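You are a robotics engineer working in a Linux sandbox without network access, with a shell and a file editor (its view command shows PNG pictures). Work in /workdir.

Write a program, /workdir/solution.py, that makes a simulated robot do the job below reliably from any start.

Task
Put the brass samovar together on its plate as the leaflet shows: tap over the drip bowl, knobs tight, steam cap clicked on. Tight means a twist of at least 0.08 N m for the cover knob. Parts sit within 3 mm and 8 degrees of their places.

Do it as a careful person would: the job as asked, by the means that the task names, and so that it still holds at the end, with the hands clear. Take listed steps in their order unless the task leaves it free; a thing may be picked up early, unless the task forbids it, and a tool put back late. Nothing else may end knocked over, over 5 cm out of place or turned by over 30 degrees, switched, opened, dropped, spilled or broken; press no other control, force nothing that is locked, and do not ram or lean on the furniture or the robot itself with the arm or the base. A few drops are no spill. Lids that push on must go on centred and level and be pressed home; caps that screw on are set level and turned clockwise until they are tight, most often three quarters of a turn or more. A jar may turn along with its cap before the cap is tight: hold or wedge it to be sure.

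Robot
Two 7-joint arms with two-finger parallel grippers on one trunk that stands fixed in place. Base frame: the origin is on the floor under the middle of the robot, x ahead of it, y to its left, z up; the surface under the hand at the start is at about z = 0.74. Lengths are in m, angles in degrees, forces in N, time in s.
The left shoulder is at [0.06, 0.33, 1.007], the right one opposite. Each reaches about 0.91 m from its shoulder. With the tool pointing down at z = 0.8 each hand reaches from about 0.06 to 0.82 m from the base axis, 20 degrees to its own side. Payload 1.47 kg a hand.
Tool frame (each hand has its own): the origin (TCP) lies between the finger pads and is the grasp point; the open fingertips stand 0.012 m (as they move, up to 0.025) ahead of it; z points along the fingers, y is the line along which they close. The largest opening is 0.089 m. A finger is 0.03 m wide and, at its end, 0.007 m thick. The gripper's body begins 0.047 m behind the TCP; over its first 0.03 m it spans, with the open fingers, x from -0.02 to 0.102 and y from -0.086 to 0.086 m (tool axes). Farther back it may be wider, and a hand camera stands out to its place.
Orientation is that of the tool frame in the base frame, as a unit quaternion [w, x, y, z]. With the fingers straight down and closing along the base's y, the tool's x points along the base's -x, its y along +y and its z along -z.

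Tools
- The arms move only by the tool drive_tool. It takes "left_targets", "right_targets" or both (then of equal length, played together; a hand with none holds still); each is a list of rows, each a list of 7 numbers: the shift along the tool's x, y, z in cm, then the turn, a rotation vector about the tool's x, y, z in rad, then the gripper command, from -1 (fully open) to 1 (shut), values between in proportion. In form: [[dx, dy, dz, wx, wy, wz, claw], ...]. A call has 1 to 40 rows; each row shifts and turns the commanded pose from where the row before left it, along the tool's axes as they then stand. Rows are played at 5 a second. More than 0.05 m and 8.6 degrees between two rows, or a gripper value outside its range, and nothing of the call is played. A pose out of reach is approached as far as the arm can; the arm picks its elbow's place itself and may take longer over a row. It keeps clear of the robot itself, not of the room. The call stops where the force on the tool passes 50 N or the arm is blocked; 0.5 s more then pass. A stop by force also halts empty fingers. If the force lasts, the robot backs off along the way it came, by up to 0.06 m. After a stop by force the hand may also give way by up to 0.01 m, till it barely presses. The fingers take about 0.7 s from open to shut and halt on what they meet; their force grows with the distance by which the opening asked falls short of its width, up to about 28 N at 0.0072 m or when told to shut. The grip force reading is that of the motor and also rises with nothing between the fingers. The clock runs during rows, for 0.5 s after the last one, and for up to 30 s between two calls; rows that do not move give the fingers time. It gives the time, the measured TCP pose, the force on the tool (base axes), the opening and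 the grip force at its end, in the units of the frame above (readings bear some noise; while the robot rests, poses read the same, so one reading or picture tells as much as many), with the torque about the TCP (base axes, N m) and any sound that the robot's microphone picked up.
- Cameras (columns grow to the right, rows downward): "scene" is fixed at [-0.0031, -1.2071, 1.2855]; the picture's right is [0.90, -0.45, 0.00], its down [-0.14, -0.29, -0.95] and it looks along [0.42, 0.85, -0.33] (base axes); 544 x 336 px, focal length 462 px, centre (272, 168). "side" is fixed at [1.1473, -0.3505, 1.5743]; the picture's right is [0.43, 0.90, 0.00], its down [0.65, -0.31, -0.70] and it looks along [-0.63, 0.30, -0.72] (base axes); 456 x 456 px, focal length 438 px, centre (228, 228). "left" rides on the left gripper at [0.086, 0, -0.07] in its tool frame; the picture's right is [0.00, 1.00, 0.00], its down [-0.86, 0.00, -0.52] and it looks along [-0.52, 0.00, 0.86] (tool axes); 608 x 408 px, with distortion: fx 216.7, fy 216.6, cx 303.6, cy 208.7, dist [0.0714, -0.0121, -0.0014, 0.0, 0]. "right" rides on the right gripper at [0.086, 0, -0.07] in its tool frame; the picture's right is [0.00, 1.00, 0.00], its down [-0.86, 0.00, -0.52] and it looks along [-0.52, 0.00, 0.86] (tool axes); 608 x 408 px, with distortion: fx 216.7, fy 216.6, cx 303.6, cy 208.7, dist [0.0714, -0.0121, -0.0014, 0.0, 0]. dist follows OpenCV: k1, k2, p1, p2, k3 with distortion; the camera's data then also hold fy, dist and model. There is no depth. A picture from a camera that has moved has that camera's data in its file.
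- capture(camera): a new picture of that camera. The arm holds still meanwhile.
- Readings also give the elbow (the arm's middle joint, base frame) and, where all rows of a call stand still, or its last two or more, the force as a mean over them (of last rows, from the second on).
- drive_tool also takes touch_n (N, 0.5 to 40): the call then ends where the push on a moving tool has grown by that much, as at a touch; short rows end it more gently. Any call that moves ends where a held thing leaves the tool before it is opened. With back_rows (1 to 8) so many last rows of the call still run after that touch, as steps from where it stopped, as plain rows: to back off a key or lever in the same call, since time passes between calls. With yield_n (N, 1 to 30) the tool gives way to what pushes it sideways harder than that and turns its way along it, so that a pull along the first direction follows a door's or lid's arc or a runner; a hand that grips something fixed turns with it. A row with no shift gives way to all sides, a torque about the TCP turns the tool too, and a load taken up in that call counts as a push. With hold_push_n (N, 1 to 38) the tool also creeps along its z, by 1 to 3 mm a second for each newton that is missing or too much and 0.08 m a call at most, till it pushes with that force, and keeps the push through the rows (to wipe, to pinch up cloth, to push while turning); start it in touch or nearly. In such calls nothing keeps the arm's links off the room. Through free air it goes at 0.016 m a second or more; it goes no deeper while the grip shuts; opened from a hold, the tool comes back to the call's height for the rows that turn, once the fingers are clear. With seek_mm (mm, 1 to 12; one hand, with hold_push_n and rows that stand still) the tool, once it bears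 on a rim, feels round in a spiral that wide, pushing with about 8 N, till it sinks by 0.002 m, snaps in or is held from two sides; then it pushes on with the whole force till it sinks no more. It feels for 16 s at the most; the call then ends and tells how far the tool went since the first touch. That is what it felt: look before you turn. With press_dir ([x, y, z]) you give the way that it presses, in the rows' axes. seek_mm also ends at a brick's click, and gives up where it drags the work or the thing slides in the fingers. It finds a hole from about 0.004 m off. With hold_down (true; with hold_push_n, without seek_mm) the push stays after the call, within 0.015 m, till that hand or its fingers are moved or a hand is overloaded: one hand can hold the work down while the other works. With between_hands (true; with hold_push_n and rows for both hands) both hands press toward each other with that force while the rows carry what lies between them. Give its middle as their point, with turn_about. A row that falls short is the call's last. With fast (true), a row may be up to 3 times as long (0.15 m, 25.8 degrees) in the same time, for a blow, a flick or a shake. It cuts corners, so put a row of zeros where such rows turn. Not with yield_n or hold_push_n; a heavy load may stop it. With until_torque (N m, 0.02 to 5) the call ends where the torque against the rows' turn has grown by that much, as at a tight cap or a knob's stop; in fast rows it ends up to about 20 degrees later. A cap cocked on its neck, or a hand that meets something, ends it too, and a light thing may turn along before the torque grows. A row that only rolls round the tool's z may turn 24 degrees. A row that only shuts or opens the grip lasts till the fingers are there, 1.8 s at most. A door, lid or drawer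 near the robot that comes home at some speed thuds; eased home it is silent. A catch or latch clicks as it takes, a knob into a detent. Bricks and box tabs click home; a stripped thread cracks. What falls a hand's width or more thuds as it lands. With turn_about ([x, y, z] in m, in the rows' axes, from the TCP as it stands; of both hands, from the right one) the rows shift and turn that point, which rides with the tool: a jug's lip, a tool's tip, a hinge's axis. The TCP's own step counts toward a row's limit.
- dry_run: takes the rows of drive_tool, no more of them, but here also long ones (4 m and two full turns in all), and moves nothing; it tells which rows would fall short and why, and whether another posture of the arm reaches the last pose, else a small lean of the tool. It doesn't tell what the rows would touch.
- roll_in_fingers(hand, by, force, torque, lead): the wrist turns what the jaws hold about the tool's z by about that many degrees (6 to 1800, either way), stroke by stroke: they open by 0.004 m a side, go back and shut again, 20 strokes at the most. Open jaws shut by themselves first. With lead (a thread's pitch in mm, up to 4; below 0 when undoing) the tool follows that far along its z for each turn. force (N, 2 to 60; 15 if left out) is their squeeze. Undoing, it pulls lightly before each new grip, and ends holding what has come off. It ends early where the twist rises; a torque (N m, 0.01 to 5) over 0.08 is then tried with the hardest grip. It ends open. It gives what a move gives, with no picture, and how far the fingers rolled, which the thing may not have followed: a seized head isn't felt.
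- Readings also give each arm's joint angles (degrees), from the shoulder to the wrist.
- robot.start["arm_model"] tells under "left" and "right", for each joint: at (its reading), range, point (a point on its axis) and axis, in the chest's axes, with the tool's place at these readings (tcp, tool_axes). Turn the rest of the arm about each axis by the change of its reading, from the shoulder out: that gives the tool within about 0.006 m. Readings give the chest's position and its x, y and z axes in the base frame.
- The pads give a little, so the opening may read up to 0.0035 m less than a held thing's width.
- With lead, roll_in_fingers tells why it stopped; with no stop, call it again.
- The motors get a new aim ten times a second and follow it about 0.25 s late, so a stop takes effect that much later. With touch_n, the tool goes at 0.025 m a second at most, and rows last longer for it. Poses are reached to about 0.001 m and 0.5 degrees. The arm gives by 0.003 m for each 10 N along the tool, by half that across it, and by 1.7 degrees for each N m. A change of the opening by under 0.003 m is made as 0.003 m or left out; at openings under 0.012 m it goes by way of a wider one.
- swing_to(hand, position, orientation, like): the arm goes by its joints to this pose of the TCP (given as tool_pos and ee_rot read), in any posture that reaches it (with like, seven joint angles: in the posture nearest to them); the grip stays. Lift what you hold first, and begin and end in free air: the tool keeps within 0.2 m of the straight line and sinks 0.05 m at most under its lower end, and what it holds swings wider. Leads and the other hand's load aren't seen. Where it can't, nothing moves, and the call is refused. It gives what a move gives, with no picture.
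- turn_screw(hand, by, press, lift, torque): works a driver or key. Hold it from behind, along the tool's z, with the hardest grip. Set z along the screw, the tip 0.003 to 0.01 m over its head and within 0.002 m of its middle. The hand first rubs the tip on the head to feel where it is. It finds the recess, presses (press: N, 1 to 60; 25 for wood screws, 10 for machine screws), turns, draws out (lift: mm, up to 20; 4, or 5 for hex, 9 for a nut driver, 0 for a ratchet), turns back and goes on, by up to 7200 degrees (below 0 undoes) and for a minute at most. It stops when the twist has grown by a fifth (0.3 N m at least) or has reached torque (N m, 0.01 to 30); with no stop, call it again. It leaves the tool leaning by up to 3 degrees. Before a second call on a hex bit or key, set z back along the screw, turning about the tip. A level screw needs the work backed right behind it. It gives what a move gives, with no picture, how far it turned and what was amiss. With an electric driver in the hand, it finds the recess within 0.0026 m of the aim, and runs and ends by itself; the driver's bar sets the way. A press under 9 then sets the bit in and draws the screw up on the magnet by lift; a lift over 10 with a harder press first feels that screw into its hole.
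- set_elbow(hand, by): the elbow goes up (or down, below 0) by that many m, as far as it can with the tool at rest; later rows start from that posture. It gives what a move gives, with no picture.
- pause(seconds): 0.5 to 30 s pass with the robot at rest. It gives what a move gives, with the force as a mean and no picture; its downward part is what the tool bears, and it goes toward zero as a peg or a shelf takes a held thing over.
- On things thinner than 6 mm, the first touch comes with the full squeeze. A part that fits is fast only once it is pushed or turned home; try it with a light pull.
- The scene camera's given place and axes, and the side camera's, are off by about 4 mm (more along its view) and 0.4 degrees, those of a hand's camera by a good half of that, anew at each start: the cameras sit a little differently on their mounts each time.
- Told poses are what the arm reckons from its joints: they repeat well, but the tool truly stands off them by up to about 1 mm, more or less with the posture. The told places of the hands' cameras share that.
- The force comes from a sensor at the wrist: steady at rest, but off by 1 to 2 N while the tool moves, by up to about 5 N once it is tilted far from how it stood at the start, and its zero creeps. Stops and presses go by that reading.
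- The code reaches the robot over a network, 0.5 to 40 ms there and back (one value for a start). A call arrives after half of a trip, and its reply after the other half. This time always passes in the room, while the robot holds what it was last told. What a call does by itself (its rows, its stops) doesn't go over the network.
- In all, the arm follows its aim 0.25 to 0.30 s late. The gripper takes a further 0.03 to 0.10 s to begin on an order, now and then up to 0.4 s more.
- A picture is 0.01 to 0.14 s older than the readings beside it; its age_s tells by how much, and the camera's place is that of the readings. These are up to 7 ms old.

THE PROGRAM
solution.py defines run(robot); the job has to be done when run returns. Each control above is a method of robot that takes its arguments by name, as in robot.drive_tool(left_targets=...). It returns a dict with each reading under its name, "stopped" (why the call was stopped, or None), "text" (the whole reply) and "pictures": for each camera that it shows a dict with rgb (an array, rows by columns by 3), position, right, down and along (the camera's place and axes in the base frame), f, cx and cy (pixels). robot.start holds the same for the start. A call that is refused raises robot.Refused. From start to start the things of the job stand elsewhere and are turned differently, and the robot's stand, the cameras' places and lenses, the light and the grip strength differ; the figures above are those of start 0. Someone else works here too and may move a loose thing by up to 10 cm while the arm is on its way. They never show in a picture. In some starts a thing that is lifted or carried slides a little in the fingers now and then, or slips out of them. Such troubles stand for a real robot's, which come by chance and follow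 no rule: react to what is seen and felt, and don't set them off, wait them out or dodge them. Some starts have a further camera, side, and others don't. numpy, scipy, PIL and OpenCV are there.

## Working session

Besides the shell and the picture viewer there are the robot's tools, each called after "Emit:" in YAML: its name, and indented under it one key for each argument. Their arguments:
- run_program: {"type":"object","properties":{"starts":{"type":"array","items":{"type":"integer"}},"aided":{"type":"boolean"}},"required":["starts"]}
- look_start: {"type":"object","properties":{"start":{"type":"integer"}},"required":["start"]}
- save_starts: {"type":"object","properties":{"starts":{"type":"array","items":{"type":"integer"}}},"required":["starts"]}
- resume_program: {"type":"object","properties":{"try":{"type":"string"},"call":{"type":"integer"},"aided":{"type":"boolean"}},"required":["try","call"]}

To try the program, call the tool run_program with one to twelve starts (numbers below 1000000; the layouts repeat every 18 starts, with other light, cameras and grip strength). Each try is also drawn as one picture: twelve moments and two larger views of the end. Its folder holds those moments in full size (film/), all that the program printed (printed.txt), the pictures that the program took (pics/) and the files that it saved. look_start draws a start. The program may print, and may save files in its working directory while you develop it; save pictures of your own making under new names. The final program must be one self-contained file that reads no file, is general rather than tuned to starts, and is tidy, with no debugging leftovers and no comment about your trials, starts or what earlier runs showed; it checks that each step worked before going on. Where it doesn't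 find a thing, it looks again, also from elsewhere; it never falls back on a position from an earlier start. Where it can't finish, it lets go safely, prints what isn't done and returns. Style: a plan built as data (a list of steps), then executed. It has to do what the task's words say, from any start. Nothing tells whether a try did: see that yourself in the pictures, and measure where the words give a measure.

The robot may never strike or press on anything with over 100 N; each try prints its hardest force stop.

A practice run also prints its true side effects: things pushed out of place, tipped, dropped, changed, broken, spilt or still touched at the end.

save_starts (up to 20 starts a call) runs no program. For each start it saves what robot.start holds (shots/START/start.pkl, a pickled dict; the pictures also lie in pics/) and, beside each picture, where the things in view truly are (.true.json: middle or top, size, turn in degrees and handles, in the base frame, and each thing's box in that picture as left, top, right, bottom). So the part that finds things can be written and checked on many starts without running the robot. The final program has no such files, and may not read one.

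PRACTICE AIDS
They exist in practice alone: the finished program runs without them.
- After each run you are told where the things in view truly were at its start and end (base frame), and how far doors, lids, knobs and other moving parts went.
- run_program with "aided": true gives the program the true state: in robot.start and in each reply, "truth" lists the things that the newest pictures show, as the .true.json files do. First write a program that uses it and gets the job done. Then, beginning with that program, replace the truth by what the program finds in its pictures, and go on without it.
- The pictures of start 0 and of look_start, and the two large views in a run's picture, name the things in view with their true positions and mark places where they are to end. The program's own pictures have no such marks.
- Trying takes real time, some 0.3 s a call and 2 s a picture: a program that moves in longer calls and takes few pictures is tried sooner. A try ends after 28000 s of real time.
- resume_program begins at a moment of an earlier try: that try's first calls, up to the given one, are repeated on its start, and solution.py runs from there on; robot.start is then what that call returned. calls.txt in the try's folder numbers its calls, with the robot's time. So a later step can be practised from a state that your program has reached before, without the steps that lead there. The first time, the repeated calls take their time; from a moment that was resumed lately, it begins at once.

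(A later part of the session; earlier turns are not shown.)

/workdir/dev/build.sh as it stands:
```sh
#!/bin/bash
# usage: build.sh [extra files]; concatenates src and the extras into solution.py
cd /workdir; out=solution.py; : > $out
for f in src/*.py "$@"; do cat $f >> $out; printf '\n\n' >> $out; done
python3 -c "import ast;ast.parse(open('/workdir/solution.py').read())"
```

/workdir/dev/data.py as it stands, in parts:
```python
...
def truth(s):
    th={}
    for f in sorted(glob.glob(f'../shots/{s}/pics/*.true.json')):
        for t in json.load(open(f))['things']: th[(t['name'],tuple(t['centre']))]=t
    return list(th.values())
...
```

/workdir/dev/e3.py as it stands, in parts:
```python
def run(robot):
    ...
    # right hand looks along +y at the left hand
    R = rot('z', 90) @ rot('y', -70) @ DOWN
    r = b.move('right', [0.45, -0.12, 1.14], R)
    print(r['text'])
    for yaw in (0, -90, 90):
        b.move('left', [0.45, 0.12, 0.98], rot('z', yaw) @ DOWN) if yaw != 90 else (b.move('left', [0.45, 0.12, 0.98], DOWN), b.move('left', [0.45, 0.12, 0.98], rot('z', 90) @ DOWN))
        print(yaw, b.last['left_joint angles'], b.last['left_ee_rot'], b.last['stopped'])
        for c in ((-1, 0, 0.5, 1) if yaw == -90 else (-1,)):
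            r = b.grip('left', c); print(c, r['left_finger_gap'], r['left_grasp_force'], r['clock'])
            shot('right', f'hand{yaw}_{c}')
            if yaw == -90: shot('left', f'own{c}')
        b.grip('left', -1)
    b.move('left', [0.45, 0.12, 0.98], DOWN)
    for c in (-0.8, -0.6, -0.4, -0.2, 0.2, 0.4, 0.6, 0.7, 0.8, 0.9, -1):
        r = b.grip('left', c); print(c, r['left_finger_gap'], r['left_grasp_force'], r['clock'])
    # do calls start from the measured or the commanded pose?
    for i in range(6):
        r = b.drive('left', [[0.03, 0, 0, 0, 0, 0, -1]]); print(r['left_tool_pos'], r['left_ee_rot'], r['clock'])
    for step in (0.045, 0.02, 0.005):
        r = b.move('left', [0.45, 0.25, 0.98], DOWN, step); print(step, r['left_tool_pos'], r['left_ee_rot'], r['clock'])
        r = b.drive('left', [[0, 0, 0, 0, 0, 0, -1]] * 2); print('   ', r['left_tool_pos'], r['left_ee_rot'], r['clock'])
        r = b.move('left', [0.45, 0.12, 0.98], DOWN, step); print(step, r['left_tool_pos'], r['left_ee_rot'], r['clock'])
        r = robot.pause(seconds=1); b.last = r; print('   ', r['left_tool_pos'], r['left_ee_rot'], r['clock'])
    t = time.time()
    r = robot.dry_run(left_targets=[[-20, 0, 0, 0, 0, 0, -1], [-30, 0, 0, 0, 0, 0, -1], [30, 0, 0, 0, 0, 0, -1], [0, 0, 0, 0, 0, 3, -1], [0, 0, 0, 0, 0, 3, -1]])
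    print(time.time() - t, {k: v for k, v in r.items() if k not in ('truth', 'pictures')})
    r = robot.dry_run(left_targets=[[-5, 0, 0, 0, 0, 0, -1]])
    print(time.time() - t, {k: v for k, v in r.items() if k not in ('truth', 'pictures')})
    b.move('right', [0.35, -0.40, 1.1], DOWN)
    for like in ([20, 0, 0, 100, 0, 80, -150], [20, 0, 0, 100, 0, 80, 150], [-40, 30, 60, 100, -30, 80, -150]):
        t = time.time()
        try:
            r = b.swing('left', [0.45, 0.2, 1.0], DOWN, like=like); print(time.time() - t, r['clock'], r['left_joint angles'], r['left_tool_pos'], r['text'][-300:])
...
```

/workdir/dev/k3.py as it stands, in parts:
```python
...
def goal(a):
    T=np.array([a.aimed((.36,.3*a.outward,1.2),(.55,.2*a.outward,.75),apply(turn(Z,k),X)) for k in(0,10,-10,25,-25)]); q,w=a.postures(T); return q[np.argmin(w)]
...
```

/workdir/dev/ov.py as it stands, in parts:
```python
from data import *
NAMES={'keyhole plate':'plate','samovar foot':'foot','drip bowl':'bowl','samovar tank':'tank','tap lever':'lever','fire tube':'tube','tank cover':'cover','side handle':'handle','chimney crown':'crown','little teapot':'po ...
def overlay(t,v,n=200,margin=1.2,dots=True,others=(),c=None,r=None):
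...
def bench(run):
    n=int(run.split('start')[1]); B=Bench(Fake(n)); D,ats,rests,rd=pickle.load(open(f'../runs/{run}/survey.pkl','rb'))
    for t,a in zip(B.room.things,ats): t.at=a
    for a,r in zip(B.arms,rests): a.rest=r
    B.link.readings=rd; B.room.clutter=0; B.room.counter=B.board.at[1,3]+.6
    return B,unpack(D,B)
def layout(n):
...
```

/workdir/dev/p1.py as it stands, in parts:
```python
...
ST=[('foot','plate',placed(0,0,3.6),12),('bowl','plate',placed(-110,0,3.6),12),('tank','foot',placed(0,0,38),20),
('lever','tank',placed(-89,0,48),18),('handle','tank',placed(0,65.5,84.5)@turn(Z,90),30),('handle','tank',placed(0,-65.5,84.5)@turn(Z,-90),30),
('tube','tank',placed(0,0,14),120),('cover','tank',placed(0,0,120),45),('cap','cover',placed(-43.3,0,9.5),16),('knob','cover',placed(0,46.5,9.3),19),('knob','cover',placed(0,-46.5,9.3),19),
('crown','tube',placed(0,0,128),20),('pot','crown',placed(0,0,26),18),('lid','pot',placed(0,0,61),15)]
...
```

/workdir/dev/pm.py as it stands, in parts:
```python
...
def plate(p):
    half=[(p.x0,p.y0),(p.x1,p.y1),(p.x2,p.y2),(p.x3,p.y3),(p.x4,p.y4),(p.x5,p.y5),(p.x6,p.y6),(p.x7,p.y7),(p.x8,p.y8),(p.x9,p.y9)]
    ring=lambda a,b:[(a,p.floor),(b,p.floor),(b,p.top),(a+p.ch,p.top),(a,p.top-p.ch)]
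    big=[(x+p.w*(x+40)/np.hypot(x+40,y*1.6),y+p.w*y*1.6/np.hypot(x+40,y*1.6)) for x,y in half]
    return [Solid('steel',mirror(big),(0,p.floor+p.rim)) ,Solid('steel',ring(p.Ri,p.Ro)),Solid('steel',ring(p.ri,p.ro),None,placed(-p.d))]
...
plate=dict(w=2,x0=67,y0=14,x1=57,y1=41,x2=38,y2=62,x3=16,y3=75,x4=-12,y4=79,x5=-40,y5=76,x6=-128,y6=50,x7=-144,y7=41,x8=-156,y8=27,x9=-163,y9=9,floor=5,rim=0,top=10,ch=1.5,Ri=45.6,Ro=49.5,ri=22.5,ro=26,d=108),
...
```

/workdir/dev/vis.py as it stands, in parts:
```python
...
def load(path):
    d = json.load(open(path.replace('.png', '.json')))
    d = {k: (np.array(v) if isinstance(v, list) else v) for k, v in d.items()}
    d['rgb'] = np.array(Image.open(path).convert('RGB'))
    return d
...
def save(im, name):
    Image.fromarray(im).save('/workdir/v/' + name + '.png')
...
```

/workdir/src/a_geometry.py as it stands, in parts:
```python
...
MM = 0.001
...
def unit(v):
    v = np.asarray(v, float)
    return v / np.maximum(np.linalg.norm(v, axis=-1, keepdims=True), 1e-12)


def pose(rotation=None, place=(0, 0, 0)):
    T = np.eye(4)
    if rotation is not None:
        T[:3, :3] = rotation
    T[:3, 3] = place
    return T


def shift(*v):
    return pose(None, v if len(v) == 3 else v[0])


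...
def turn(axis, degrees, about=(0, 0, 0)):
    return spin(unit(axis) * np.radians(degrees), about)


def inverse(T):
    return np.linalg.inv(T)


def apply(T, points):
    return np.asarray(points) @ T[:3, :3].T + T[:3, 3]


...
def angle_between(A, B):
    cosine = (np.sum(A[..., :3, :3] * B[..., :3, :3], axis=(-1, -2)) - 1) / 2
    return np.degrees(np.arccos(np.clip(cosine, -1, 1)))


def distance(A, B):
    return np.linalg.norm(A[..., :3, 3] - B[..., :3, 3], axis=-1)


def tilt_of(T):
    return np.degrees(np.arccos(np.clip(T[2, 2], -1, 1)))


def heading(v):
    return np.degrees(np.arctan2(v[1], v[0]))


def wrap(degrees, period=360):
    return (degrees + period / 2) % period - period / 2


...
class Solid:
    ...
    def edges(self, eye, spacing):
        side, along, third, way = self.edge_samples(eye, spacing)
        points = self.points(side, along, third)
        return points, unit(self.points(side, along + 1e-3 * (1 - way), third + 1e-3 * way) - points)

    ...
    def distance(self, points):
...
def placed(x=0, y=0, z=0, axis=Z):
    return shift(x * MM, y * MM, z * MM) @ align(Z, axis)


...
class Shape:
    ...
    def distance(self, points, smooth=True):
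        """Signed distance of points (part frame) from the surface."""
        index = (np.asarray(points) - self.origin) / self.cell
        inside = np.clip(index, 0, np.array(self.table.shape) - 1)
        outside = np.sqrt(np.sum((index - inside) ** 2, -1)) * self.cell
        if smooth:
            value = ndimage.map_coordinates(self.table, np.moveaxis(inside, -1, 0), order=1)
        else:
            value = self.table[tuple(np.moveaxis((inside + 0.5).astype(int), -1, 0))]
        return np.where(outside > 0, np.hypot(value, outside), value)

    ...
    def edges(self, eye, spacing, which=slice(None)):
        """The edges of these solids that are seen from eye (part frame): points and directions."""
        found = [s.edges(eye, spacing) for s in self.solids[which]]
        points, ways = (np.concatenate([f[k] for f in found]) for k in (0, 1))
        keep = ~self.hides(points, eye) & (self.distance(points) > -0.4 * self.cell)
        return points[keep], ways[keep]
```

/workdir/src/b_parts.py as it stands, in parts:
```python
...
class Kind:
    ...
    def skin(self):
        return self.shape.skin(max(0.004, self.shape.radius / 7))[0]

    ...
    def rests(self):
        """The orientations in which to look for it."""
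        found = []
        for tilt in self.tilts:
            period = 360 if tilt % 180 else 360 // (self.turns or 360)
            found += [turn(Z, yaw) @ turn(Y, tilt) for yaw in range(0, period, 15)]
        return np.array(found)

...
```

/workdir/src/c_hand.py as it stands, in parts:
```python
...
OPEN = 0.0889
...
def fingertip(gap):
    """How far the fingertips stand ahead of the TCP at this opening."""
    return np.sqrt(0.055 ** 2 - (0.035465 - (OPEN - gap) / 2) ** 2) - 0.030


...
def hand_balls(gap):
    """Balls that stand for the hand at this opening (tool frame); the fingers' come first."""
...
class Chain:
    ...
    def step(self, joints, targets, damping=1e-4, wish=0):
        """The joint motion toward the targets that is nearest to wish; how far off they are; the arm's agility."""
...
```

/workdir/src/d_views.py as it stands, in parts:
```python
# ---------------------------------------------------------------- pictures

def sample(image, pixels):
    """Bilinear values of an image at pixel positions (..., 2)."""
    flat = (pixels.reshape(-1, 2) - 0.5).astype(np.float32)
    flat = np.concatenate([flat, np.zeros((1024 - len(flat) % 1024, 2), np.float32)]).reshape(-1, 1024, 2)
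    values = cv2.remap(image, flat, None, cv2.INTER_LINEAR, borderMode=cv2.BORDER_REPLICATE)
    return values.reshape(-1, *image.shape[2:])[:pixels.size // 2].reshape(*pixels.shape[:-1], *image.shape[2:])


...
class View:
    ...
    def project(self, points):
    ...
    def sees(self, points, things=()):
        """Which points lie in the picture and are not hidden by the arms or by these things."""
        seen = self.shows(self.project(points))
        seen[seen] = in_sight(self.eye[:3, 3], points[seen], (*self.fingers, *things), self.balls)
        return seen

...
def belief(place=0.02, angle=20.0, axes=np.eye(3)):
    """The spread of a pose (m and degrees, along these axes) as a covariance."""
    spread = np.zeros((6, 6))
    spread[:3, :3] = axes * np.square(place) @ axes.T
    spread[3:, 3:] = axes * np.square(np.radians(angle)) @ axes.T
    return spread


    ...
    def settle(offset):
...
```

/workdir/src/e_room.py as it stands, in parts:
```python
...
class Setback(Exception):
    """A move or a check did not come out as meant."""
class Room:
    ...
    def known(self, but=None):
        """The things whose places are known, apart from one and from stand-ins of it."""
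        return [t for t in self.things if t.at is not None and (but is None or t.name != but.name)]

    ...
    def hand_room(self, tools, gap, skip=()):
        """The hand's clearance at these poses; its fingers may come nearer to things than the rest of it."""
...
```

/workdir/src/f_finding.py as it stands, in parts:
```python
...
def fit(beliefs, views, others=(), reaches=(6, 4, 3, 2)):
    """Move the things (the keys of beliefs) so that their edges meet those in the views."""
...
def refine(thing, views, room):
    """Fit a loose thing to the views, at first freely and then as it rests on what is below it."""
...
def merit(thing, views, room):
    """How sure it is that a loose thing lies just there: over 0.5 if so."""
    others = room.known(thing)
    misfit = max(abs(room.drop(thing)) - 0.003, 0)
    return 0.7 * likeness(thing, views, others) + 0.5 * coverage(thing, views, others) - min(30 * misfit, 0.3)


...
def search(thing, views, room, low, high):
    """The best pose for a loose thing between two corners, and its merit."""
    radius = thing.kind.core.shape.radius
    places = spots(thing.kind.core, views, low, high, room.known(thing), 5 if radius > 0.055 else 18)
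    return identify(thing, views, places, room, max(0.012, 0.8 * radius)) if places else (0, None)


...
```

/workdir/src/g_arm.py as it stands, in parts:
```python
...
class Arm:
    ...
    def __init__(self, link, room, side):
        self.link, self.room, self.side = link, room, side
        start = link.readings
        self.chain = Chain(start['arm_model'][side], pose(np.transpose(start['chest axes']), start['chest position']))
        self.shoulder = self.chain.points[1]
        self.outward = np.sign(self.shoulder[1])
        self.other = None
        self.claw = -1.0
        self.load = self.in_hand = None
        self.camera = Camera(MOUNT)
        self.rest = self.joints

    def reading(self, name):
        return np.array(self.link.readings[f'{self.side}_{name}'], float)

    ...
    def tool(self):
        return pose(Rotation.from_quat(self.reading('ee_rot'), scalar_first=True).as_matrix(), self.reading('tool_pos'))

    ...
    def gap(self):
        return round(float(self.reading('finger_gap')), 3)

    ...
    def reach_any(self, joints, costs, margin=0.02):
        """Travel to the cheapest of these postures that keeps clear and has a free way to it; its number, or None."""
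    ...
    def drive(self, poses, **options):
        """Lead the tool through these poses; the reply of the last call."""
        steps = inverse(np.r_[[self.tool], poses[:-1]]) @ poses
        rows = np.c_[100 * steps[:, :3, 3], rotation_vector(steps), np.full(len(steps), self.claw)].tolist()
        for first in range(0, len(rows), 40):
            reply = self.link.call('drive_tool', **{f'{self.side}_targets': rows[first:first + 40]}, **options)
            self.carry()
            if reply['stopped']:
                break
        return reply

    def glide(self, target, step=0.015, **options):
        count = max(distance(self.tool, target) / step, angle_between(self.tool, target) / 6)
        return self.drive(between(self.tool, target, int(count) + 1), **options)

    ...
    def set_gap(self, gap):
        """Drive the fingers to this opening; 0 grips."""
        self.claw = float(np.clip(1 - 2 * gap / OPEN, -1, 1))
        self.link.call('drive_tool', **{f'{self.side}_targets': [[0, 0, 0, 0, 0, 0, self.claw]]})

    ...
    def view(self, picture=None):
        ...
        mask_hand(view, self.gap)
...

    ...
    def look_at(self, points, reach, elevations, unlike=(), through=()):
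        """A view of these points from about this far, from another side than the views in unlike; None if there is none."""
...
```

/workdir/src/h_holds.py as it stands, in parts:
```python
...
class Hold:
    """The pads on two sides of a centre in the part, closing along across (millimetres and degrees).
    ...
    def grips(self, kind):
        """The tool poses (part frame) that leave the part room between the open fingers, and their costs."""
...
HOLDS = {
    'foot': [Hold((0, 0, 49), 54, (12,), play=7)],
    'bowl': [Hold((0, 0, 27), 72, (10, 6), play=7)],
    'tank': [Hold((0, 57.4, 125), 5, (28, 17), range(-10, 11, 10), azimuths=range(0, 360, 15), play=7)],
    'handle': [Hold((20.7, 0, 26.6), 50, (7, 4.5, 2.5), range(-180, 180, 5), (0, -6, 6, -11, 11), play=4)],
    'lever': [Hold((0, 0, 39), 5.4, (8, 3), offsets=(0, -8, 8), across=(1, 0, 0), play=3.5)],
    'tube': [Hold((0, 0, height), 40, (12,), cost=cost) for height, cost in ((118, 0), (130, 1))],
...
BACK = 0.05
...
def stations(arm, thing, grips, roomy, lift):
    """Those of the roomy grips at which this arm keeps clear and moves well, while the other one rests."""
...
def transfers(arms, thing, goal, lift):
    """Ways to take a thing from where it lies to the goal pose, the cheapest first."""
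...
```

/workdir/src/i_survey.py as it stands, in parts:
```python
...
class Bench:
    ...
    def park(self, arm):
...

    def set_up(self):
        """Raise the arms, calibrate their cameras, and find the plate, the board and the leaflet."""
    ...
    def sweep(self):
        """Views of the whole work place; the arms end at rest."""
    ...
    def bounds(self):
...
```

View /workdir/start0/pics/000_side.png

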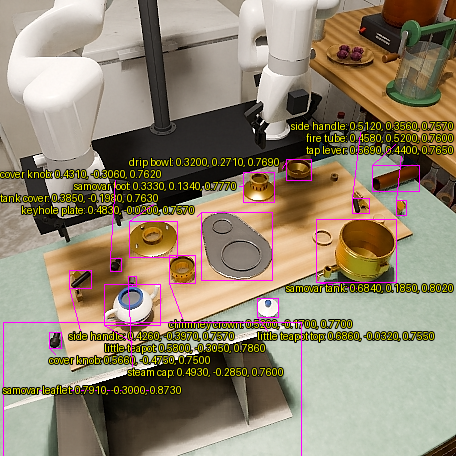

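```bash
cd /workdir/dev; git -C /workdir add src dev/*.py dev/build.sh >/dev/null; git -C /workdir commit -qm "survey, finder, planner" ; cat > tmp.py <<'E'
from p1 import *
B=layout(1); N={t.name:t for t in B.loose}
N['foot 1'].at=B.plate.at@ST[0][2]; N['bowl 1'].at=B.plate.at@ST[1][2]; N['tank 1'].at=N['foot 1'].at@ST[2][2]
t=N['lever 1']; goal=N['tank 1'].at@placed(-89,0,46)
h=HOLDS['lever'][0]; g,c=h.grips(t.kind); print(len(g))
for k in range(len(g)):
    if abs(g[k][:3,0]@(g[k][:3,3]-np.array(h.centre)*MM))<1e-4:
        tool=goal@g[k]; hb=hand_balls(0.012); d=N['tank 1'].kind.shape.distance(apply(inverse(N['tank 1'].at)@tool,hb[:,:3]))-hb[:,3]
        print(round(180-tilt_of(tool)),g[k][:3,3].round(3),B.room.hand_room(tool[None],h.gap,[t]).round(4),d.argmin(),hb[d.argmin()].round(3),d.min().round(4))
print(fingertip(0.012),fingertip(OPEN))
print(truth(1)[:3])
E
python3 tmp.py; cat ../runs/008_start3/calls.txt | head -8; cat ../runs/008_start3/printed.txt
```

```text
68
90 [0.    0.017 0.039] [0.0004] 165 [ 0.     0.047 -0.044  0.012] 0.0022
90 [0.    0.022 0.039] [0.0004] 165 [ 0.     0.047 -0.044  0.012] 0.0064
75 [0.    0.016 0.043] [0.0002] 165 [ 0.     0.047 -0.044  0.012] 0.0005
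75 [0.    0.021 0.045] [0.0015] 165 [ 0.     0.047 -0.044  0.012] 0.0045
60 [0.    0.014 0.047] [-0.0014] 165 [ 0.     0.047 -0.044  0.012] -0.0043
60 [0.    0.019 0.05 ] [-0.0003] 165 [ 0.     0.047 -0.044  0.012] -0.0009
45 [0.    0.012 0.051] [-0.003] 165 [ 0.     0.047 -0.044  0.012] -0.0089
45 [0.    0.015 0.054] [-0.0016] 165 [ 0.     0.047 -0.044  0.012] -0.0048
30 [0.    0.008 0.053] [-0.0015] 163 [ 0.     0.028 -0.033  0.012] -0.0046
30 [0.    0.011 0.058] [-0.0007] 164 [ 0.     0.037 -0.039  0.012] -0.0022
15 [0.    0.004 0.055] [-0.001] 163 [ 0.     0.028 -0.033  0.012] -0.0031
15 [0.    0.006 0.06 ] [-0.0005] 163 [ 0.     0.028 -0.033  0.012] -0.0014
0 [0.    0.    0.056] [-0.0009] 163 [ 0.     0.028 -0.033  0.012] -0.0026
0 [0.    0.    0.061] [-0.0003] 163 [ 0.     0.028 -0.033  0.012] -0.0009
15 [ 0.    -0.004  0.055] [-0.001] 163 [ 0.     0.028 -0.033  0.012] -0.0031
15 [ 0.    -0.006  0.06 ] [-0.0005] 163 [ 0.     0.028 -0.033  0.012] -0.0014
30 [ 0.    -0.008  0.053] [-0.0015] 163 [ 0.     0.028 -0.033  0.012] -0.0046
30 [ 0.    -0.011  0.058] [-0.0007] 164 [ 0.     0.037 -0.039  0.012] -0.0022
45 [ 0.    -0.012  0.051] [-0.003] 165 [ 0.     0.047 -0.044  0.012] -0.0089
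45 [ 0.    -0.015  0.054] [-0.0016] 165 [ 0.     0.047 -0.044  0.012] -0.0048
60 [ 0.    -0.014  0.047] [-0.0014] 165 [ 0.     0.047 -0.044  0.012] -0.0043
60 [ 0.    -0.019  0.05 ] [-0.0003] 165 [ 0.     0.047 -0.044  0.012] -0.0009
75 [ 0.    -0.016  0.043] [0.0002] 165 [ 0.     0.047 -0.044  0.012] 0.0005
75 [ 0.    -0.021  0.045] [0.0015] 165 [ 0.     0.047 -0.044  0.012] 0.0045
90 [ 0.    -0.017  0.039] [0.0007] 165 [ 0.     0.047 -0.044  0.012] 0.0022
90 [ 0.    -0.022  0.039] [0.0021] 165 [ 0.     0.047 -0.044  0.012] 0.0064
0.024918938218068273 0.012038479694203977
[{'name': 'keyhole plate', 'centre': [0.533, 0.03, 0.757], 'size': [0.164, 0.235, 0.01], 'yaw': -90.0, 'tilt': 0, 'foot_top_z': [0.752, 0.762], 'box': [210, 189, 288, 262]}, {'name': 'samovar foot', 'centre': [0.51, 0.232, 0.777], 'size': [0.09, 0.09, 0.05], 'yaw': -130.0, 'tilt': 0, 'foot_top_z': [0.752, 0.802], 'box': [287, 164, 322, 197]}, {'name': 'drip bowl', 'centre': [0.349, 0.297, 0.765], 'size': [0.072, 0.072, 0.034], 'yaw': -36.0, 'tilt': 31, 'foot_top_z': [0.725, 0.806], 'box': [274, 126, 300, 145]}]
1 2.4 s swing_to
2 4.6 s swing_to
3 4.6 s capture
4 9.3 s swing_to
5 12.5 s swing_to
6 12.5 s capture
7 15.3 s swing_to
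8 15.4 s capture
clock 55.8 63.94745945930481bash: git: command not found
bash: git: command not found
```

```bash
cd /workdir; python3 - <<'E'
import re
p='src/a_geometry.py'; s=open(p).read()
s=s.replace("return np.where(outside > 0, np.hypot(value, outside), value)","return np.where(outside > 0, np.sqrt(value ** 2 + outside * (outside + 2 * self.MARGIN)), value)")
open(p,'w').write(s)
p='src/h_holds.py'; s=open(p).read()
s=s.replace("""Hold((0, 0, 39), 5.4, (8, 3), offsets""","""Hold((0, 0, 39), 5.4, (3, 0, -2), offsets""")
open(p,'w').write(s)
E
cd dev; sed -i "s/placed(-89,0,48),18/placed(-89,0,44),22/" p1.py; (python3 p1.py 0,1,2,3,4,5,6,7,8 v > a.txt &  python3 p1.py 9,10,11,12,13,14,15,16,17 v > b.txt; wait); cat a.txt b.txt
```

```text
0: foot:r3(0,0) bowl:r4(15,15) tank:l3(0,0) lever:l5(0,0) handle:r7(33,10) handle:NONE(tilt43 0.51,0.36 z0.756) tube:l7(30,60) cover:l3(1,0) cap:r10(0,90) knob:r7(60,30) knob:r10(21,75) crown:r3(15,15) pot:r3(0,0) lid:r3(15,15) t23
1: foot:l3(0,0) bowl:r4(20,15) tank:l3(10,10) lever:l5(0,0) handle:NONE(tilt44 0.47,0.44 z0.756) handle:NONE(tilt158 0.48,-0.43 z0.754) tube:l3(0,0) cover:l3(0,0) cap:r10(0,90) knob:r7(60,30) knob:NONE(tilt90 0.53,-0.38 z0.761) crown:r3(15,15) pot:r3(10,10) lid:r3(15,15) t19
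2: foot:l4(15,15) bowl:l4(15,15) tank:NONE(tilt44 0.86,0.15 z0.791) lever:l6(0,0) handle:r6(9,35) handle:NONE(tilt63 0.61,0.38 z0.750) tube:l4(30,30) cover:r4(10,10) cap:r10(0,90) knob:r7(45,45) knob:r8(30,60) crown:r3(15,15) pot:r3(10,10) lid:r3(15,15) t18
3: foot:r3(15,15) bowl:l4(30,30) tank:l3(1,0) lever:l6(15,15) handle:r7(4,40) handle:l8(31,15) tube:NONE(tilt89 0.51,0.67 z0.755) cover:l3(1,0) cap:l11(0,90) knob:r9(15,75) knob:r10(15,90) crown:r3(15,15) pot:r3(20,20) lid:r4(21,30) t20
4: foot:r3(15,15) bowl:l4(15,15) tank:NONE(tilt0 0.80,0.15 z0.802) lever:l6(0,0) handle:r6(8,35) handle:NONE(tilt65 0.63,0.37 z0.751) tube:l4(30,30) cover:r4(10,10) cap:r10(0,90) knob:r7(45,45) knob:r11(0,90) crown:r4(30,30) pot:r3(10,10) lid:r3(15,15) t20
5: foot:r3(0,0) bowl:l4(30,30) tank:l3(0,0) lever:l5(0,0) handle:l3(0,0) handle:l7(39,5) tube:l7(30,60) cover:l3(0,0) cap:NONE(tilt90 0.41,-0.37 z0.759) knob:r7(45,45) knob:r9(0,90) crown:r3(15,15) pot:r4(10,10) lid:l3(15,15) t20
6: foot:r3(0,0) bowl:r4(15,15) tank:l3(1,0) lever:l5(0,0) handle:l7(4,40) handle:NONE(tilt44 0.39,0.51 z0.756) tube:l3(0,0) cover:l3(10,10) cap:r11(0,90) knob:l10(45,45) knob:l11(15,90) crown:l3(15,15) pot:r3(20,20) lid:r3(0,0) t20
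7: foot:r3(0,0) bowl:l4(15,15) tank:l3(10,10) lever:l7(0,0) handle:r6(3,40) handle:NONE(tilt44 0.50,0.35 z0.757) tube:l3(15,15) cover:l4(10,10) cap:NONE(tilt90 0.51,-0.44 z0.760) knob:r8(60,30) knob:r9(0,90) crown:r3(0,0) pot:r3(10,10) lid:r3(0,0) t19
8: foot:r3(15,15) bowl:l3(15,15) tank:l3(10,10) lever:l5(0,0) handle:r6(3,40) handle:l6(0,45) tube:l6(30,60) cover:l3(10,10) cap:l11(8,90) knob:r8(30,60) knob:r9(0,90) crown:r3(15,15) pot:r3(20,20) lid:l5(30,30) t19
9: foot:l3(0,0) bowl:l3(15,15) tank:l4(0,0) lever:l5(0,0) handle:l6(39,5) handle:NONE(tilt59 0.59,-0.31 z0.755) tube:l3(15,15) cover:l3(0,0) cap:r10(0,90) knob:r8(45,45) knob:r7(60,30) crown:l3(15,15) pot:r4(20,20) lid:l4(15,15) t23
10: foot:r3(0,0) bowl:l4(15,15) tank:l3(10,10) lever:l7(15,15) handle:r4(15,15) handle:NONE(tilt158 0.65,0.39 z0.765) tube:l3(16,15) cover:l4(10,10) cap:r10(0,90) knob:r8(60,30) knob:r9(0,90) crown:r3(15,15) pot:r3(10,10) lid:r3(15,15) t19
11: foot:r3(0,0) bowl:r4(15,15) tank:l3(0,0) lever:l6(0,0) handle:NONE(tilt43 0.35,-0.40 z0.756) handle:NONE(tilt58 0.47,0.42 z0.755) tube:l3(15,15) cover:l4(10,10) cap:r10(0,90) knob:r7(60,30) knob:r10(15,90) crown:r3(15,15) pot:r3(10,10) lid:r3(0,0) t19
12: foot:r3(0,0) bowl:l4(30,30) tank:l2(1,0) lever:NONE(tilt95 0.53,0.40 z0.762) handle:l9(7,50) handle:r10(11,55) tube:l3(15,15) cover:l3(0,0) cap:r11(0,90) knob:r6(60,30) knob:r7(45,45) crown:l4(15,15) pot:r3(20,20) lid:r3(0,0) t20
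13: foot:r3(0,0) bowl:l3(0,0) tank:NONE(tilt44 0.75,0.08 z0.791) lever:l5(0,0) handle:r4(4,15) handle:NONE(tilt66 0.50,0.36 z0.750) tube:l4(15,15) cover:l4(10,10) cap:r11(0,90) knob:r7(60,30) knob:r8(30,60) crown:r3(15,15) pot:r3(9,10) lid:r5(38,45) t20
14: foot:r3(0,0) bowl:r4(15,15) tank:l2(0,0) lever:l6(0,0) handle:NONE(tilt159 0.57,-0.39 z0.764) handle:NONE(tilt63 0.57,0.47 z0.749) tube:l3(0,0) cover:l3(0,0) cap:r11(0,90) knob:r7(30,60) knob:r9(0,90) crown:r3(15,15) pot:r3(20,20) lid:l3(12,15) t20
15: foot:l3(0,0) bowl:l3(15,15) tank:l3(0,0) lever:l5(0,0) handle:r6(1,45) handle:NONE(tilt64 0.57,0.52 z0.750) tube:l3(0,0) cover:l3(0,0) cap:r11(0,90) knob:r9(15,75) knob:r8(15,75) crown:r4(15,15) pot:r4(20,20) lid:r4(15,15) t20
16: foot:r3(0,0) bowl:l3(15,15) tank:l3(0,0) lever:l6(15,15) handle:r5(8,35) handle:NONE(tilt43 0.54,0.35 z0.756) tube:l4(30,30) cover:l3(10,10) cap:r10(0,90) knob:r9(30,60) knob:r10(60,30) crown:r3(15,15) pot:r3(0,0) lid:r3(0,0) t19
17: foot:r3(15,15) bowl:l3(15,15) tank:NONE(tilt0 0.86,0.21 z0.802) lever:l6(0,0) handle:NONE(tilt161 0.65,0.50 z0.754) handle:NONE(tilt160 0.66,-0.49 z0.753) tube:l3(15,15) cover:l4(10,10) cap:r9(21,75) knob:r7(45,45) knob:r7(30,60) crown:r3(15,15) pot:r4(20,20) lid:l8(60,60) t17
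```

```bash
cd /workdir; cat > src/j_plan.py <<'E'
# ---------------------------------------------------------------- the plan

@dataclass(eq=False)
class Step:
    """Put a part on its base. seat: its pose there; depth: how far it sinks in, lift: from how high it must come
    (millimetres); guide: what it has to go over, if not the base; finish: what is done once it is down."""
    part: str
    base: str
    seat: np.ndarray
    depth: float
    lift: float
    guide: str = None
    finish: str = 'let_go'


PLAN = [
    Step('foot', 'plate', placed(0, 0, 3.6), 4.5, 14),
    Step('bowl', 'plate', placed(-110, 0, 3.6), 4.5, 14),
    Step('tank', 'foot', placed(0, 0, 38), 12, 22),
    Step('lever', 'tank', placed(-89, 0, 40), 18, 27),
    Step('handle', 'tank', placed(0, 65.5, 84.5) @ turn(Z, 90), 21.5, 31),
    Step('handle', 'tank', placed(0, -65.5, 84.5) @ turn(Z, -90), 21.5, 31),
    Step('tube', 'tank', placed(0, 0, 14), 10, 121),
    Step('cover', 'tank', placed(0, 0, 120), 5, 38, guide='tube'),
    Step('cap', 'cover', placed(-43.3, 0, 9.5), 7.6, 16, finish='click'),
    Step('knob', 'cover', placed(0, 46.5, 9.3), 11, 19, finish='screw'),
    Step('knob', 'cover', placed(0, -46.5, 9.3), 11, 19, finish='screw'),
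    Step('crown', 'tube', placed(0, 0, 128), 12, 21),
    Step('pot', 'crown', placed(0, 0, 26), 10, 19),
    Step('lid', 'pot', placed(0, 0, 61), 7, 16)]
E
cat > src/k_fitter.py <<'E'
# ---------------------------------------------------------------- putting the parts together

def nearest_alike(kind, at, wanted):
    """Of the poses in which a part looks as it does at at, the one nearest to wanted."""
    relative = inverse(at) @ wanted
    angle = np.degrees(np.arctan2(relative[1, 0] - relative[0, 1], relative[0, 0] + relative[1, 1]))
    return at @ turn(Z, angle - wrap(angle, 360 / kind.turns) if kind.turns else angle)


class Fitter(Bench):
    def __init__(self, robot):
        super().__init__(robot)
        self.done = {}

    def seated(self, name):
        return next((thing for step, thing in self.done.items() if step.part == name), self.plate)

    def goal(self, step):
        at = self.seated(step.base).at @ step.seat
        if step.guide:
            guide = self.seated(step.guide)
            at = shift((apply(guide.at, Z * guide.kind.shape.high[2]) - at[:3, 3]) * (1, 1, 0)) @ at
        return at

    def look_closely(self, arm, thing, unlike=()):
        points = apply(thing.at, thing.kind.skin[::len(thing.kind.skin) // 30 + 1])
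        return arm.look_at(points, 0.13 + 1.2 * thing.kind.shape.radius, (50, 35, 65, 80), unlike, [thing])

    def take(self, thing, transfer, views):
        arm, hold = transfer.arm, transfer.hold
        arm.set_gap(hold.gap)
        if arm.reach_any(transfer.back[None], np.zeros(1), 0.0005) is None:
            raise Setback(f'no free way to the {thing.name}')
        views = [*views, arm.view()]
        refine(thing, views, self.room)
        if merit(thing, views[-1:], self.room) < 0.35:
            raise Setback(f'the {thing.name} is not where it was')
        thing.at = nearest_alike(thing.kind, thing.at, transfer.at)
        tool = thing.at @ transfer.grip
        arm.settle(tool @ shift(0, 0, -hold.depths[0] * MM - 0.012))
        arm.glide(tool, 0.005, touch_n=5)
        if distance(arm.tool, tool) > 0.003:
            raise Setback(f'the fingers met something beside the {thing.name}')
        arm.set_gap(0)
        if abs(arm.gap + 0.001 - hold.width * MM) > 0.004:
            raise Setback(f'the fingers missed the {thing.name}')
        arm.load, arm.in_hand = thing, inverse(arm.tool) @ thing.at
        arm.in_hand[1, 3] = inverse(transfer.grip)[1, 3]
        arm.glide(shift(0, 0, 0.04) @ arm.tool, 0.01)

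    def sight(self, arm, step, views):
        """Fit the held part and what it is to go on."""
        base = self.seated(step.guide or step.base)
        beliefs = {arm.load: belief((0.002, 0.0007, 0.002), (3, 6, 3), arm.tool[:3, :3]),
                   base: belief((0.0015, 0.0015, 0.0005), (0.3, 0.3, 2))}
        fit(beliefs, views, self.room.known(), (8, 5, 3, 2, 2))
        arm.in_hand = inverse(arm.tool) @ arm.load.at

    def bring(self, arm, step):
        thing = arm.load
        ats = self.goal(step) @ thing.kind.symmetries
        grip = inverse(arm.in_hand)
        least = np.min([self.room.hand_room(shift(0, 0, h * MM) @ ats @ grip, arm.gap + 0.006, [thing])
                        for h in np.linspace(0, step.lift, 4)], 0)
        good = least > min(0.001, least.max() - 0.0005)
        found = stations(arm, thing, grip[None], (np.zeros(good.sum(), int), ats[good], np.clip(least[good], 0.0005, 0.005)),
                         step.lift * MM)
        if arm.reach_any(found.lifted, found.cost, 0.001) is None:
            raise Setback(f'no free way to bring the {thing.name}')

    def target(self, arm, step, height):
        """The tool pose that holds the load this high over its seat."""
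        return shift(0, 0, height * MM) @ nearest_alike(arm.load.kind, self.goal(step), arm.load.at) @ inverse(arm.in_hand)

    def lower(self, arm, step):
        thing = arm.load
        ring = np.array([apply(turn(Z, angle), X) for angle in range(0, 360, 30)]) * min(thing.kind.shape.radius, 0.02)
        points = np.r_[apply(thing.at, ring), apply(thing.at, ring - Z * 0.009)]
        for _ in range(3):
            own = arm.view()
            if _ == 0:
                seen = arm.other.look_at(points, 0.12 + thing.kind.shape.radius, (15, 5, 25, 40), [own], [thing])
            else:
                seen = seen and arm.other.view()
            self.sight(arm, step, [own, seen] if seen else [own])
            target = self.target(arm, step, step.lift - 4)
            off = distance(arm.load.at, shift(0, 0, 0) @ target @ arm.in_hand), angle_between(arm.tool, target)
            print('off', off, (target @ arm.in_hand - arm.load.at)[:3, 3].round(4))
            arm.settle(target, 0.005)
            if off[0] < 0.001 and off[1] < 1:
                break
        self.park(arm.other)
        arm.settle(self.target(arm, step, step.depth + 3))
        reply = arm.glide(self.target(arm, step, -3), 0.002, touch_n=4)
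        print('down', reply['stopped'], (thing.at - self.goal(step))[:3, 3].round(4), arm.reading('wrist_force'))

    def let_go(self, arm, step, hold):
        arm.set_gap(hold.gap)
        thing, arm.load = arm.load, None
        arm.glide(arm.tool @ shift(0, 0, -BACK))
        self.done[step] = thing
        fit({thing: belief((0.001, 0.001, 0.002), (1, 1, 2))}, [arm.view()], self.room.known())
        print('seated', (inverse(self.goal(step)) @ thing.at)[:3, 3].round(4), tilt_of(thing.at))

    click = screw = let_go

    def choose(self, step):
        free = [t for t in self.loose if t.kind.name == step.part and t not in self.done.values()]
        found = [(transfer, thing) for thing in free for transfer in transfers(self.arms, thing, self.goal(step), step.lift * MM)[:1]]
        if not found:
            raise Setback(f'no way to take the {step.part}')
        return min(found, key=lambda pair: pair[0].cost)

    def do(self, step):
        transfer, thing = self.choose(step)
        arm = transfer.arm
        self.park(arm.other)
        views = [self.look_closely(arm, thing)]
        refine(thing, views, self.room)
        transfer = transfers([arm], thing, self.goal(step), step.lift * MM)[0]
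        self.take(thing, transfer, views)
        self.bring(arm, step)
        self.lower(arm, step)
        getattr(self, step.finish)(arm, step, transfer.hold)

    def survey(self):
        views = self.set_up() + self.sweep()
        self.room.clutter = 0
        for thing in self.loose:
            thing.at = search(thing, views, self.room, *self.bounds())[1]
E
cat > dev/h.py <<'E'
# ---- practice harness
import pickle, time, os, sys, json, traceback
from PIL import Image
TRUE_NAMES={'keyhole plate':'plate','samovar foot':'foot','drip bowl':'bowl','samovar tank':'tank','tap lever':'lever','fire tube':'tube','tank cover':'cover','side handle':'handle','chimney crown':'crown','little teapot':'pot','little teapot top':'lid','cover knob':'knob','steam cap':'cap'}
class Spy:
    def __init__(s, robot, n=0):
        s.r=robot; s.n=n; s.start=robot.start; s.Refused=robot.Refused; s.log=open('log.txt','a'); s.truth=None; s.t0=time.time()
    def __getattr__(s, name):
        def call(**k):
            try: r=getattr(s.r,name)(**k)
            except s.Refused as e:
                print('REFUSED',name,e,file=s.log,flush=True); raise
            s.n+=1
            if r.get('truth'): s.truth=r['truth']
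            side=k.get('hand') or k.get('camera') or ('left' if 'left_targets' in k else 'right')
            o={a:b for a,b in k.items() if not a.endswith('targets') and a not in('position','orientation','like','hand','camera')}
            rows=k.get(side+'_targets'); d=f"{len(rows)}x{np.round(np.sum(rows,0)[:6],2).tolist()} c{rows[-1][6]:.2f}" if rows else ''
            g=lambda n:r.get(side+'_'+n)
            print(s.n,f"t{r.get('clock')} r{time.time()-s.t0:.0f}",name,side,d,o or '',*([] if name=='capture' else [g('tool_pos'),'F',g('wrist_force'),'M',g('moment'),'gap',g('finger_gap'),g('grasp_force'),r.get('stopped') or '',{a:b for a,b in r.items() if 'sound' in a or 'heard' in a} or '']),file=s.log,flush=True)
            if name in('roll_in_fingers',) or 'seek_mm' in k or r.get('stopped') or 'click' in r.get('text','') or 'thud' in r.get('text',''): print('   TEXT',[l for l in r['text'].split('\n') if not l.startswith(('left_','right_','chest','clock'))],file=s.log,flush=True)
            return r
        return call
def dump_state(B):
    return dict(things={t.name:t.at for t in B.room.things},counter=B.room.counter,done={PLAN.index(s):t.name for s,t in B.done.items()},
        arms=[dict(rest=a.rest,claw=a.claw,cam=a.camera.__dict__,load=a.load and a.load.name,in_hand=a.in_hand) for a in B.arms],n=B.link.robot.n,
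        readings={k:v for k,v in B.link.readings.items() if k!='pictures'},model=B.link.robot.model)
def load_state(B,S):
    N={t.name:t for t in B.room.things}
    for n,a in S['things'].items(): N[n].at=a
    B.room.counter=S['counter']; B.room.clutter=0; B.done={PLAN[k]:N[n] for k,n in S['done'].items()}
    for a,d in zip(B.arms,S['arms']):
        a.rest=d['rest']; a.claw=d['claw']; a.camera.__dict__.update(d['cam']); a.load=N.get(d['load']); a.in_hand=d['in_hand']
def checkpoint(B,tag):
    pickle.dump(dump_state(B),open(f'state_{B.link.robot.n}.pkl','wb')); print(f'== {tag} at call {B.link.robot.n} clock {B.link.readings["clock"]} real {time.time()-B.link.robot.t0:.0f}',flush=True)
    print('==',tag,file=B.link.robot.log,flush=True)
def draw(things,v,others,c,r,n=330):
    d=unit(c-v.eye[:3,3]); u=unit(np.cross(d,Z if abs(d[2])<.95 else -v.eye[:3,1])); w=np.cross(u,d); F=pose(np.array([u,w,-d]).T,c); res=2*r/n
    j,i=np.meshgrid(np.arange(n)-n/2+.5,np.arange(n)-n/2+.5); uv=v.project(apply(F,np.stack([j*res,-i*res,0*j],-1))).astype(np.float32)-.5
    im=cv2.remap((255*(v.rgb/255.)**.7).astype(np.uint8),uv[...,0],uv[...,1],cv2.INTER_CUBIC); D=np.linalg.norm(c-v.eye[:3,3])
    for t,col in zip(things,[(255,0,0),(0,60,255),(0,200,0),(255,0,255)]*5):
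        pts,_=t.kind.shape.edges(apply(inverse(t.at),v.eye[:3,3]),res*5); pts=apply(t.at,pts); pts=pts[v.sees(pts,[o for o in others if o.name!=t.name])]
        q=apply(inverse(F),pts); q=q[:,:2]*(D/(D-q[:,2]))[:,None]/res*[1,-1]+n/2
        for a,b in q.astype(int):
            if 0<=a<n-1 and 0<=b<n-1: im[b:b+2,a:a+2]=col
    return im
def pack(v): return dict(v.__dict__,camera=v.camera.__dict__,fingers=[f.at for f in v.fingers],grains={},tints={},bustle=None)
def snap(B,tag,things,views,c=None,r=None):
    t=things[0]; c=t.middle if c is None else c; r=r or t.kind.shape.radius*1.25+.008; os.makedirs('dbg',exist_ok=True); name=f'dbg/{B.link.robot.n:03d}_{tag}'
    Image.fromarray(np.concatenate([draw(things,v,B.room.known(),c,r) for v in views],1)).save(name+'.png')
    pickle.dump((dump_state(B),[t.name for t in things],[pack(v) for v in views]),open(name+'.pkl','wb'))
def against_truth(B,thing):
    T=[t for t in B.link.robot.truth or [] if TRUE_NAMES.get(t['name'])==thing.kind.name]
    if not T: return ''
    t=min(T,key=lambda t:np.linalg.norm(thing.middle-t['centre']))
    return f"true-mine {((t['centre']-thing.middle)*1000).round(1)} tilt {t['tilt']}/{tilt_of(thing.at):.1f} yaw {t['yaw']+90}/{heading(thing.at[:3,0]):.1f}"
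def hook(cls,name,after):
    f=getattr(cls,name)
    def g(self,*a,**k):
        r=f(self,*a,**k); after(self,r,*a,**k); return r
    setattr(cls,name,g)
def begin(robot,resume=None):
    S=resume and pickle.load(open(f'/workdir/runs/{resume}','rb'))
    spy=Spy(robot,S['n'] if S else 0)
    spy.model=S['model'] if S else robot.start['arm_model']
    spy.start=dict(S['readings'] if S else {},**{**robot.start,'arm_model':spy.model})
    B=Fitter(spy)
    if S: load_state(B,S)
    return B
E
cat > dev/x1.py <<'E'
RESUME=None
STEPS=range(0,8)
def run(robot):
    B=begin(robot,RESUME)
    def s1(self,r,arm,step,views):
        base=self.seated(step.guide or step.base); snap(self,'sight_'+step.part,[arm.load,base],views); print('  load',against_truth(self,arm.load),'\n  base',against_truth(self,base))
    hook(Fitter,'sight',s1)
    if not RESUME: B.survey()
    for k in STEPS:
        checkpoint(B,f'step {k} {PLAN[k].part}')
        try: B.do(PLAN[k])
        except Exception: traceback.print_exc(file=sys.stdout); break
    checkpoint(B,'end')
E
dev/build.sh dev/h.py dev/x1.py
```

```text
(no output)
```

Emit:
run_program:
  starts: [8]
  aided: true

```text
start 8: the program ran to its end; ended at 268 s after 164 calls; force stops 0; side effects: none; picture: runs/009_start8/film.png
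truly, at the start (base frame, m): keyhole plate middle [0.583, 0.03, 0.757], turned -90.0 degrees; samovar foot middle [0.463, 0.181, 0.777], turned 75.0 degrees; drip bowl middle [0.47, 0.305, 0.769], turned -90.0 degrees; samovar tank middle [0.73, 0.242, 0.814], turned -36.0 degrees; tap lever middle [0.636, 0.436, 0.777], turned 100.0 degrees; fire tube middle [0.629, 0.553, 0.76], turned 0.0 degrees; tank cover middle [0.495, -0.155, 0.763], turned -90.0 degrees; side handle middle [0.484, 0.458, 0.757], turned 22.0 degrees; side handle middle [0.475, -0.386, 0.757], turned 62.0 degrees; chimney crown middle [0.618, -0.154, 0.77], turned 149.0 degrees; little teapot middle [0.653, -0.36, 0.786], turned 143.0 degrees; little teapot top middle [0.801, 0.065, 0.755], turned -108.0 degrees; cover knob middle [0.698, -0.235, 0.762], turned 144.0 degrees; cover knob middle [0.594, -0.227, 0.762], turned 15.0 degrees; steam cap middle [0.463, -0.24, 0.76], turned -2.0 degrees; samovar parts board middle [0.58, 0.03, 0.756], turned -90.0 degrees
truly, at the end (base frame, m): keyhole plate middle [0.583, 0.03, 0.757], turned -90.0 degrees; samovar foot middle [0.63, 0.03, 0.781], turned 61.0 degrees; drip bowl middle [0.52, 0.03, 0.773], turned -27.0 degrees; samovar tank middle [0.655, 0.045, 0.857], turned 121.0 degrees; tap lever middle [0.636, 0.436, 0.777], turned 100.0 degrees; fire tube middle [0.629, 0.553, 0.76], turned 0.0 degrees; tank cover middle [0.495, -0.155, 0.763], turned -90.0 degrees; side handle middle [0.484, 0.458, 0.757], turned 22.0 degrees; side handle middle [0.475, -0.386, 0.757], turned 62.0 degrees; chimney crown middle [0.618, -0.154, 0.77], turned 149.0 degrees; little teapot middle [0.653, -0.36, 0.786], turned 143.0 degrees; little teapot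 top middle [0.801, 0.065, 0.755], turned -108.0 degrees; cover knob middle [0.696, -0.232, 0.763], turned 118.0 degrees; cover knob middle [0.597, -0.226, 0.763], turned 27.0 degrees; steam cap middle [0.465, -0.24, 0.76], turned -11.0 degrees; samovar parts board middle [0.58, 0.03, 0.756], turned -90.0 degrees
truly, parts that move: churn crank turns from 0 (shut) to 360 (open) degrees: 0 at the start, 0 to 0 on the way, 0 at the end
.0001  0.0005  0.0007] [ 0.2  0.1 -1.4]
seated [-0.0001  0.0011  0.0002] 0.07976749259334621
== step 1 bowl at call 76 clock 138.2 real 211
  load true-mine [ 0.7 -0.7  0.6] tilt 1/0.3 yaw 60.0/-45.0 
  base true-mine [-0.8 -0.3  1.2] tilt 0/0.7 yaw 0.0/1.0
off (np.float64(0.003496889348840787), np.float64(0.4863132698523538)) [ 0.0014 -0.0004 -0.0032]
  load true-mine [ 0.2 -1.1  1. ] tilt 1/1.2 yaw 60.0/-45.0 
  base true-mine [-1.9 -0.7  1.1] tilt 0/0.7 yaw 0.0/0.5
off (np.float64(0.0017123357635848097), np.float64(0.603283590302429)) [0.0009 0.0014 0.0003]
  load true-mine [-0.  -0.7  0.9] tilt 1/1.0 yaw 60.0/-45.0 
  base true-mine [-2.2 -0.8  1.1] tilt 0/0.7 yaw 0.0/0.7
off (np.float64(0.0005578769961428513), np.float64(0.3548755128493782)) [ 0.0001 -0.0004  0.0004]
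down stopped in row 4 (right hand): the force on the tool changed by as much as was asked; the commanded pose now lies on the row's line, as far along as the tool got [-0.0012  0.0007  0.0036] [-0.8  0.3  0.1]
seated [-0.0022  0.0005  0.001 ] 0.0505633856799565
== step 2 tank at call 117 clock 206.8 real 354
  load true-mine [-0.6 -0.2  0.5] tilt 0/0.4 yaw 211.0/-149.0 
  base true-mine [-0.1 -0.8  0.1] tilt 0/0.1 yaw 151.0/-149.3
off (np.float64(0.004345330245869115), np.float64(0.5920935909707704)) [-0.0015 -0.0013 -0.0039]
  load true-mine [-0.4 -0.2  0.1] tilt 0/0.4 yaw 211.0/-149.6 
  base true-mine [ 0.1 -0.9 -0. ] tilt 0/0.1 yaw 151.0/-149.3
off (np.float64(0.0016288075872555703), np.float64(0.4645989323967855)) [ 0.0002 -0.0004  0.0016]
  load true-mine [-0.3 -0.8  0.8] tilt 0/0.3 yaw 211.0/-149.6 
  base true-mine [-0.2 -1.   0. ] tilt 0/0.1 yaw 151.0/-149.3
off (np.float64(0.0016038926850643438), np.float64(0.4197051709353883)) [-0.     -0.0008  0.0014]
down stopped in row 9 (left hand): the force on the tool changed by as much as was asked; the commanded pose now lies on the row's line, as far along as the tool got [ 0.0008 -0.0002  0.001 ] [ 0.3  0.3 -2.8]
seated [-0.0003  0.0008 -0.0004] 0.07040681990768913
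== step 3 lever at call 157 clock 259.9 real 468
Traceback (most recent call last):
  File "solution.py", line 1820, in run
    try: B.do(PLAN[k])
         ~~~~^^^^^^^^^
  File "solution.py", line 1728, in do
    self.take(thing, transfer, views)
    ~~~~~~~~~^^^^^^^^^^^^^^^^^^^^^^^^
  File "solution.py", line 1644, in take
    raise Setback(f'the {thing.name} is not where it was')
<run_path>.Setback: the lever 1 is not where it was
== end at call 164 clock 267.8 real 481
```

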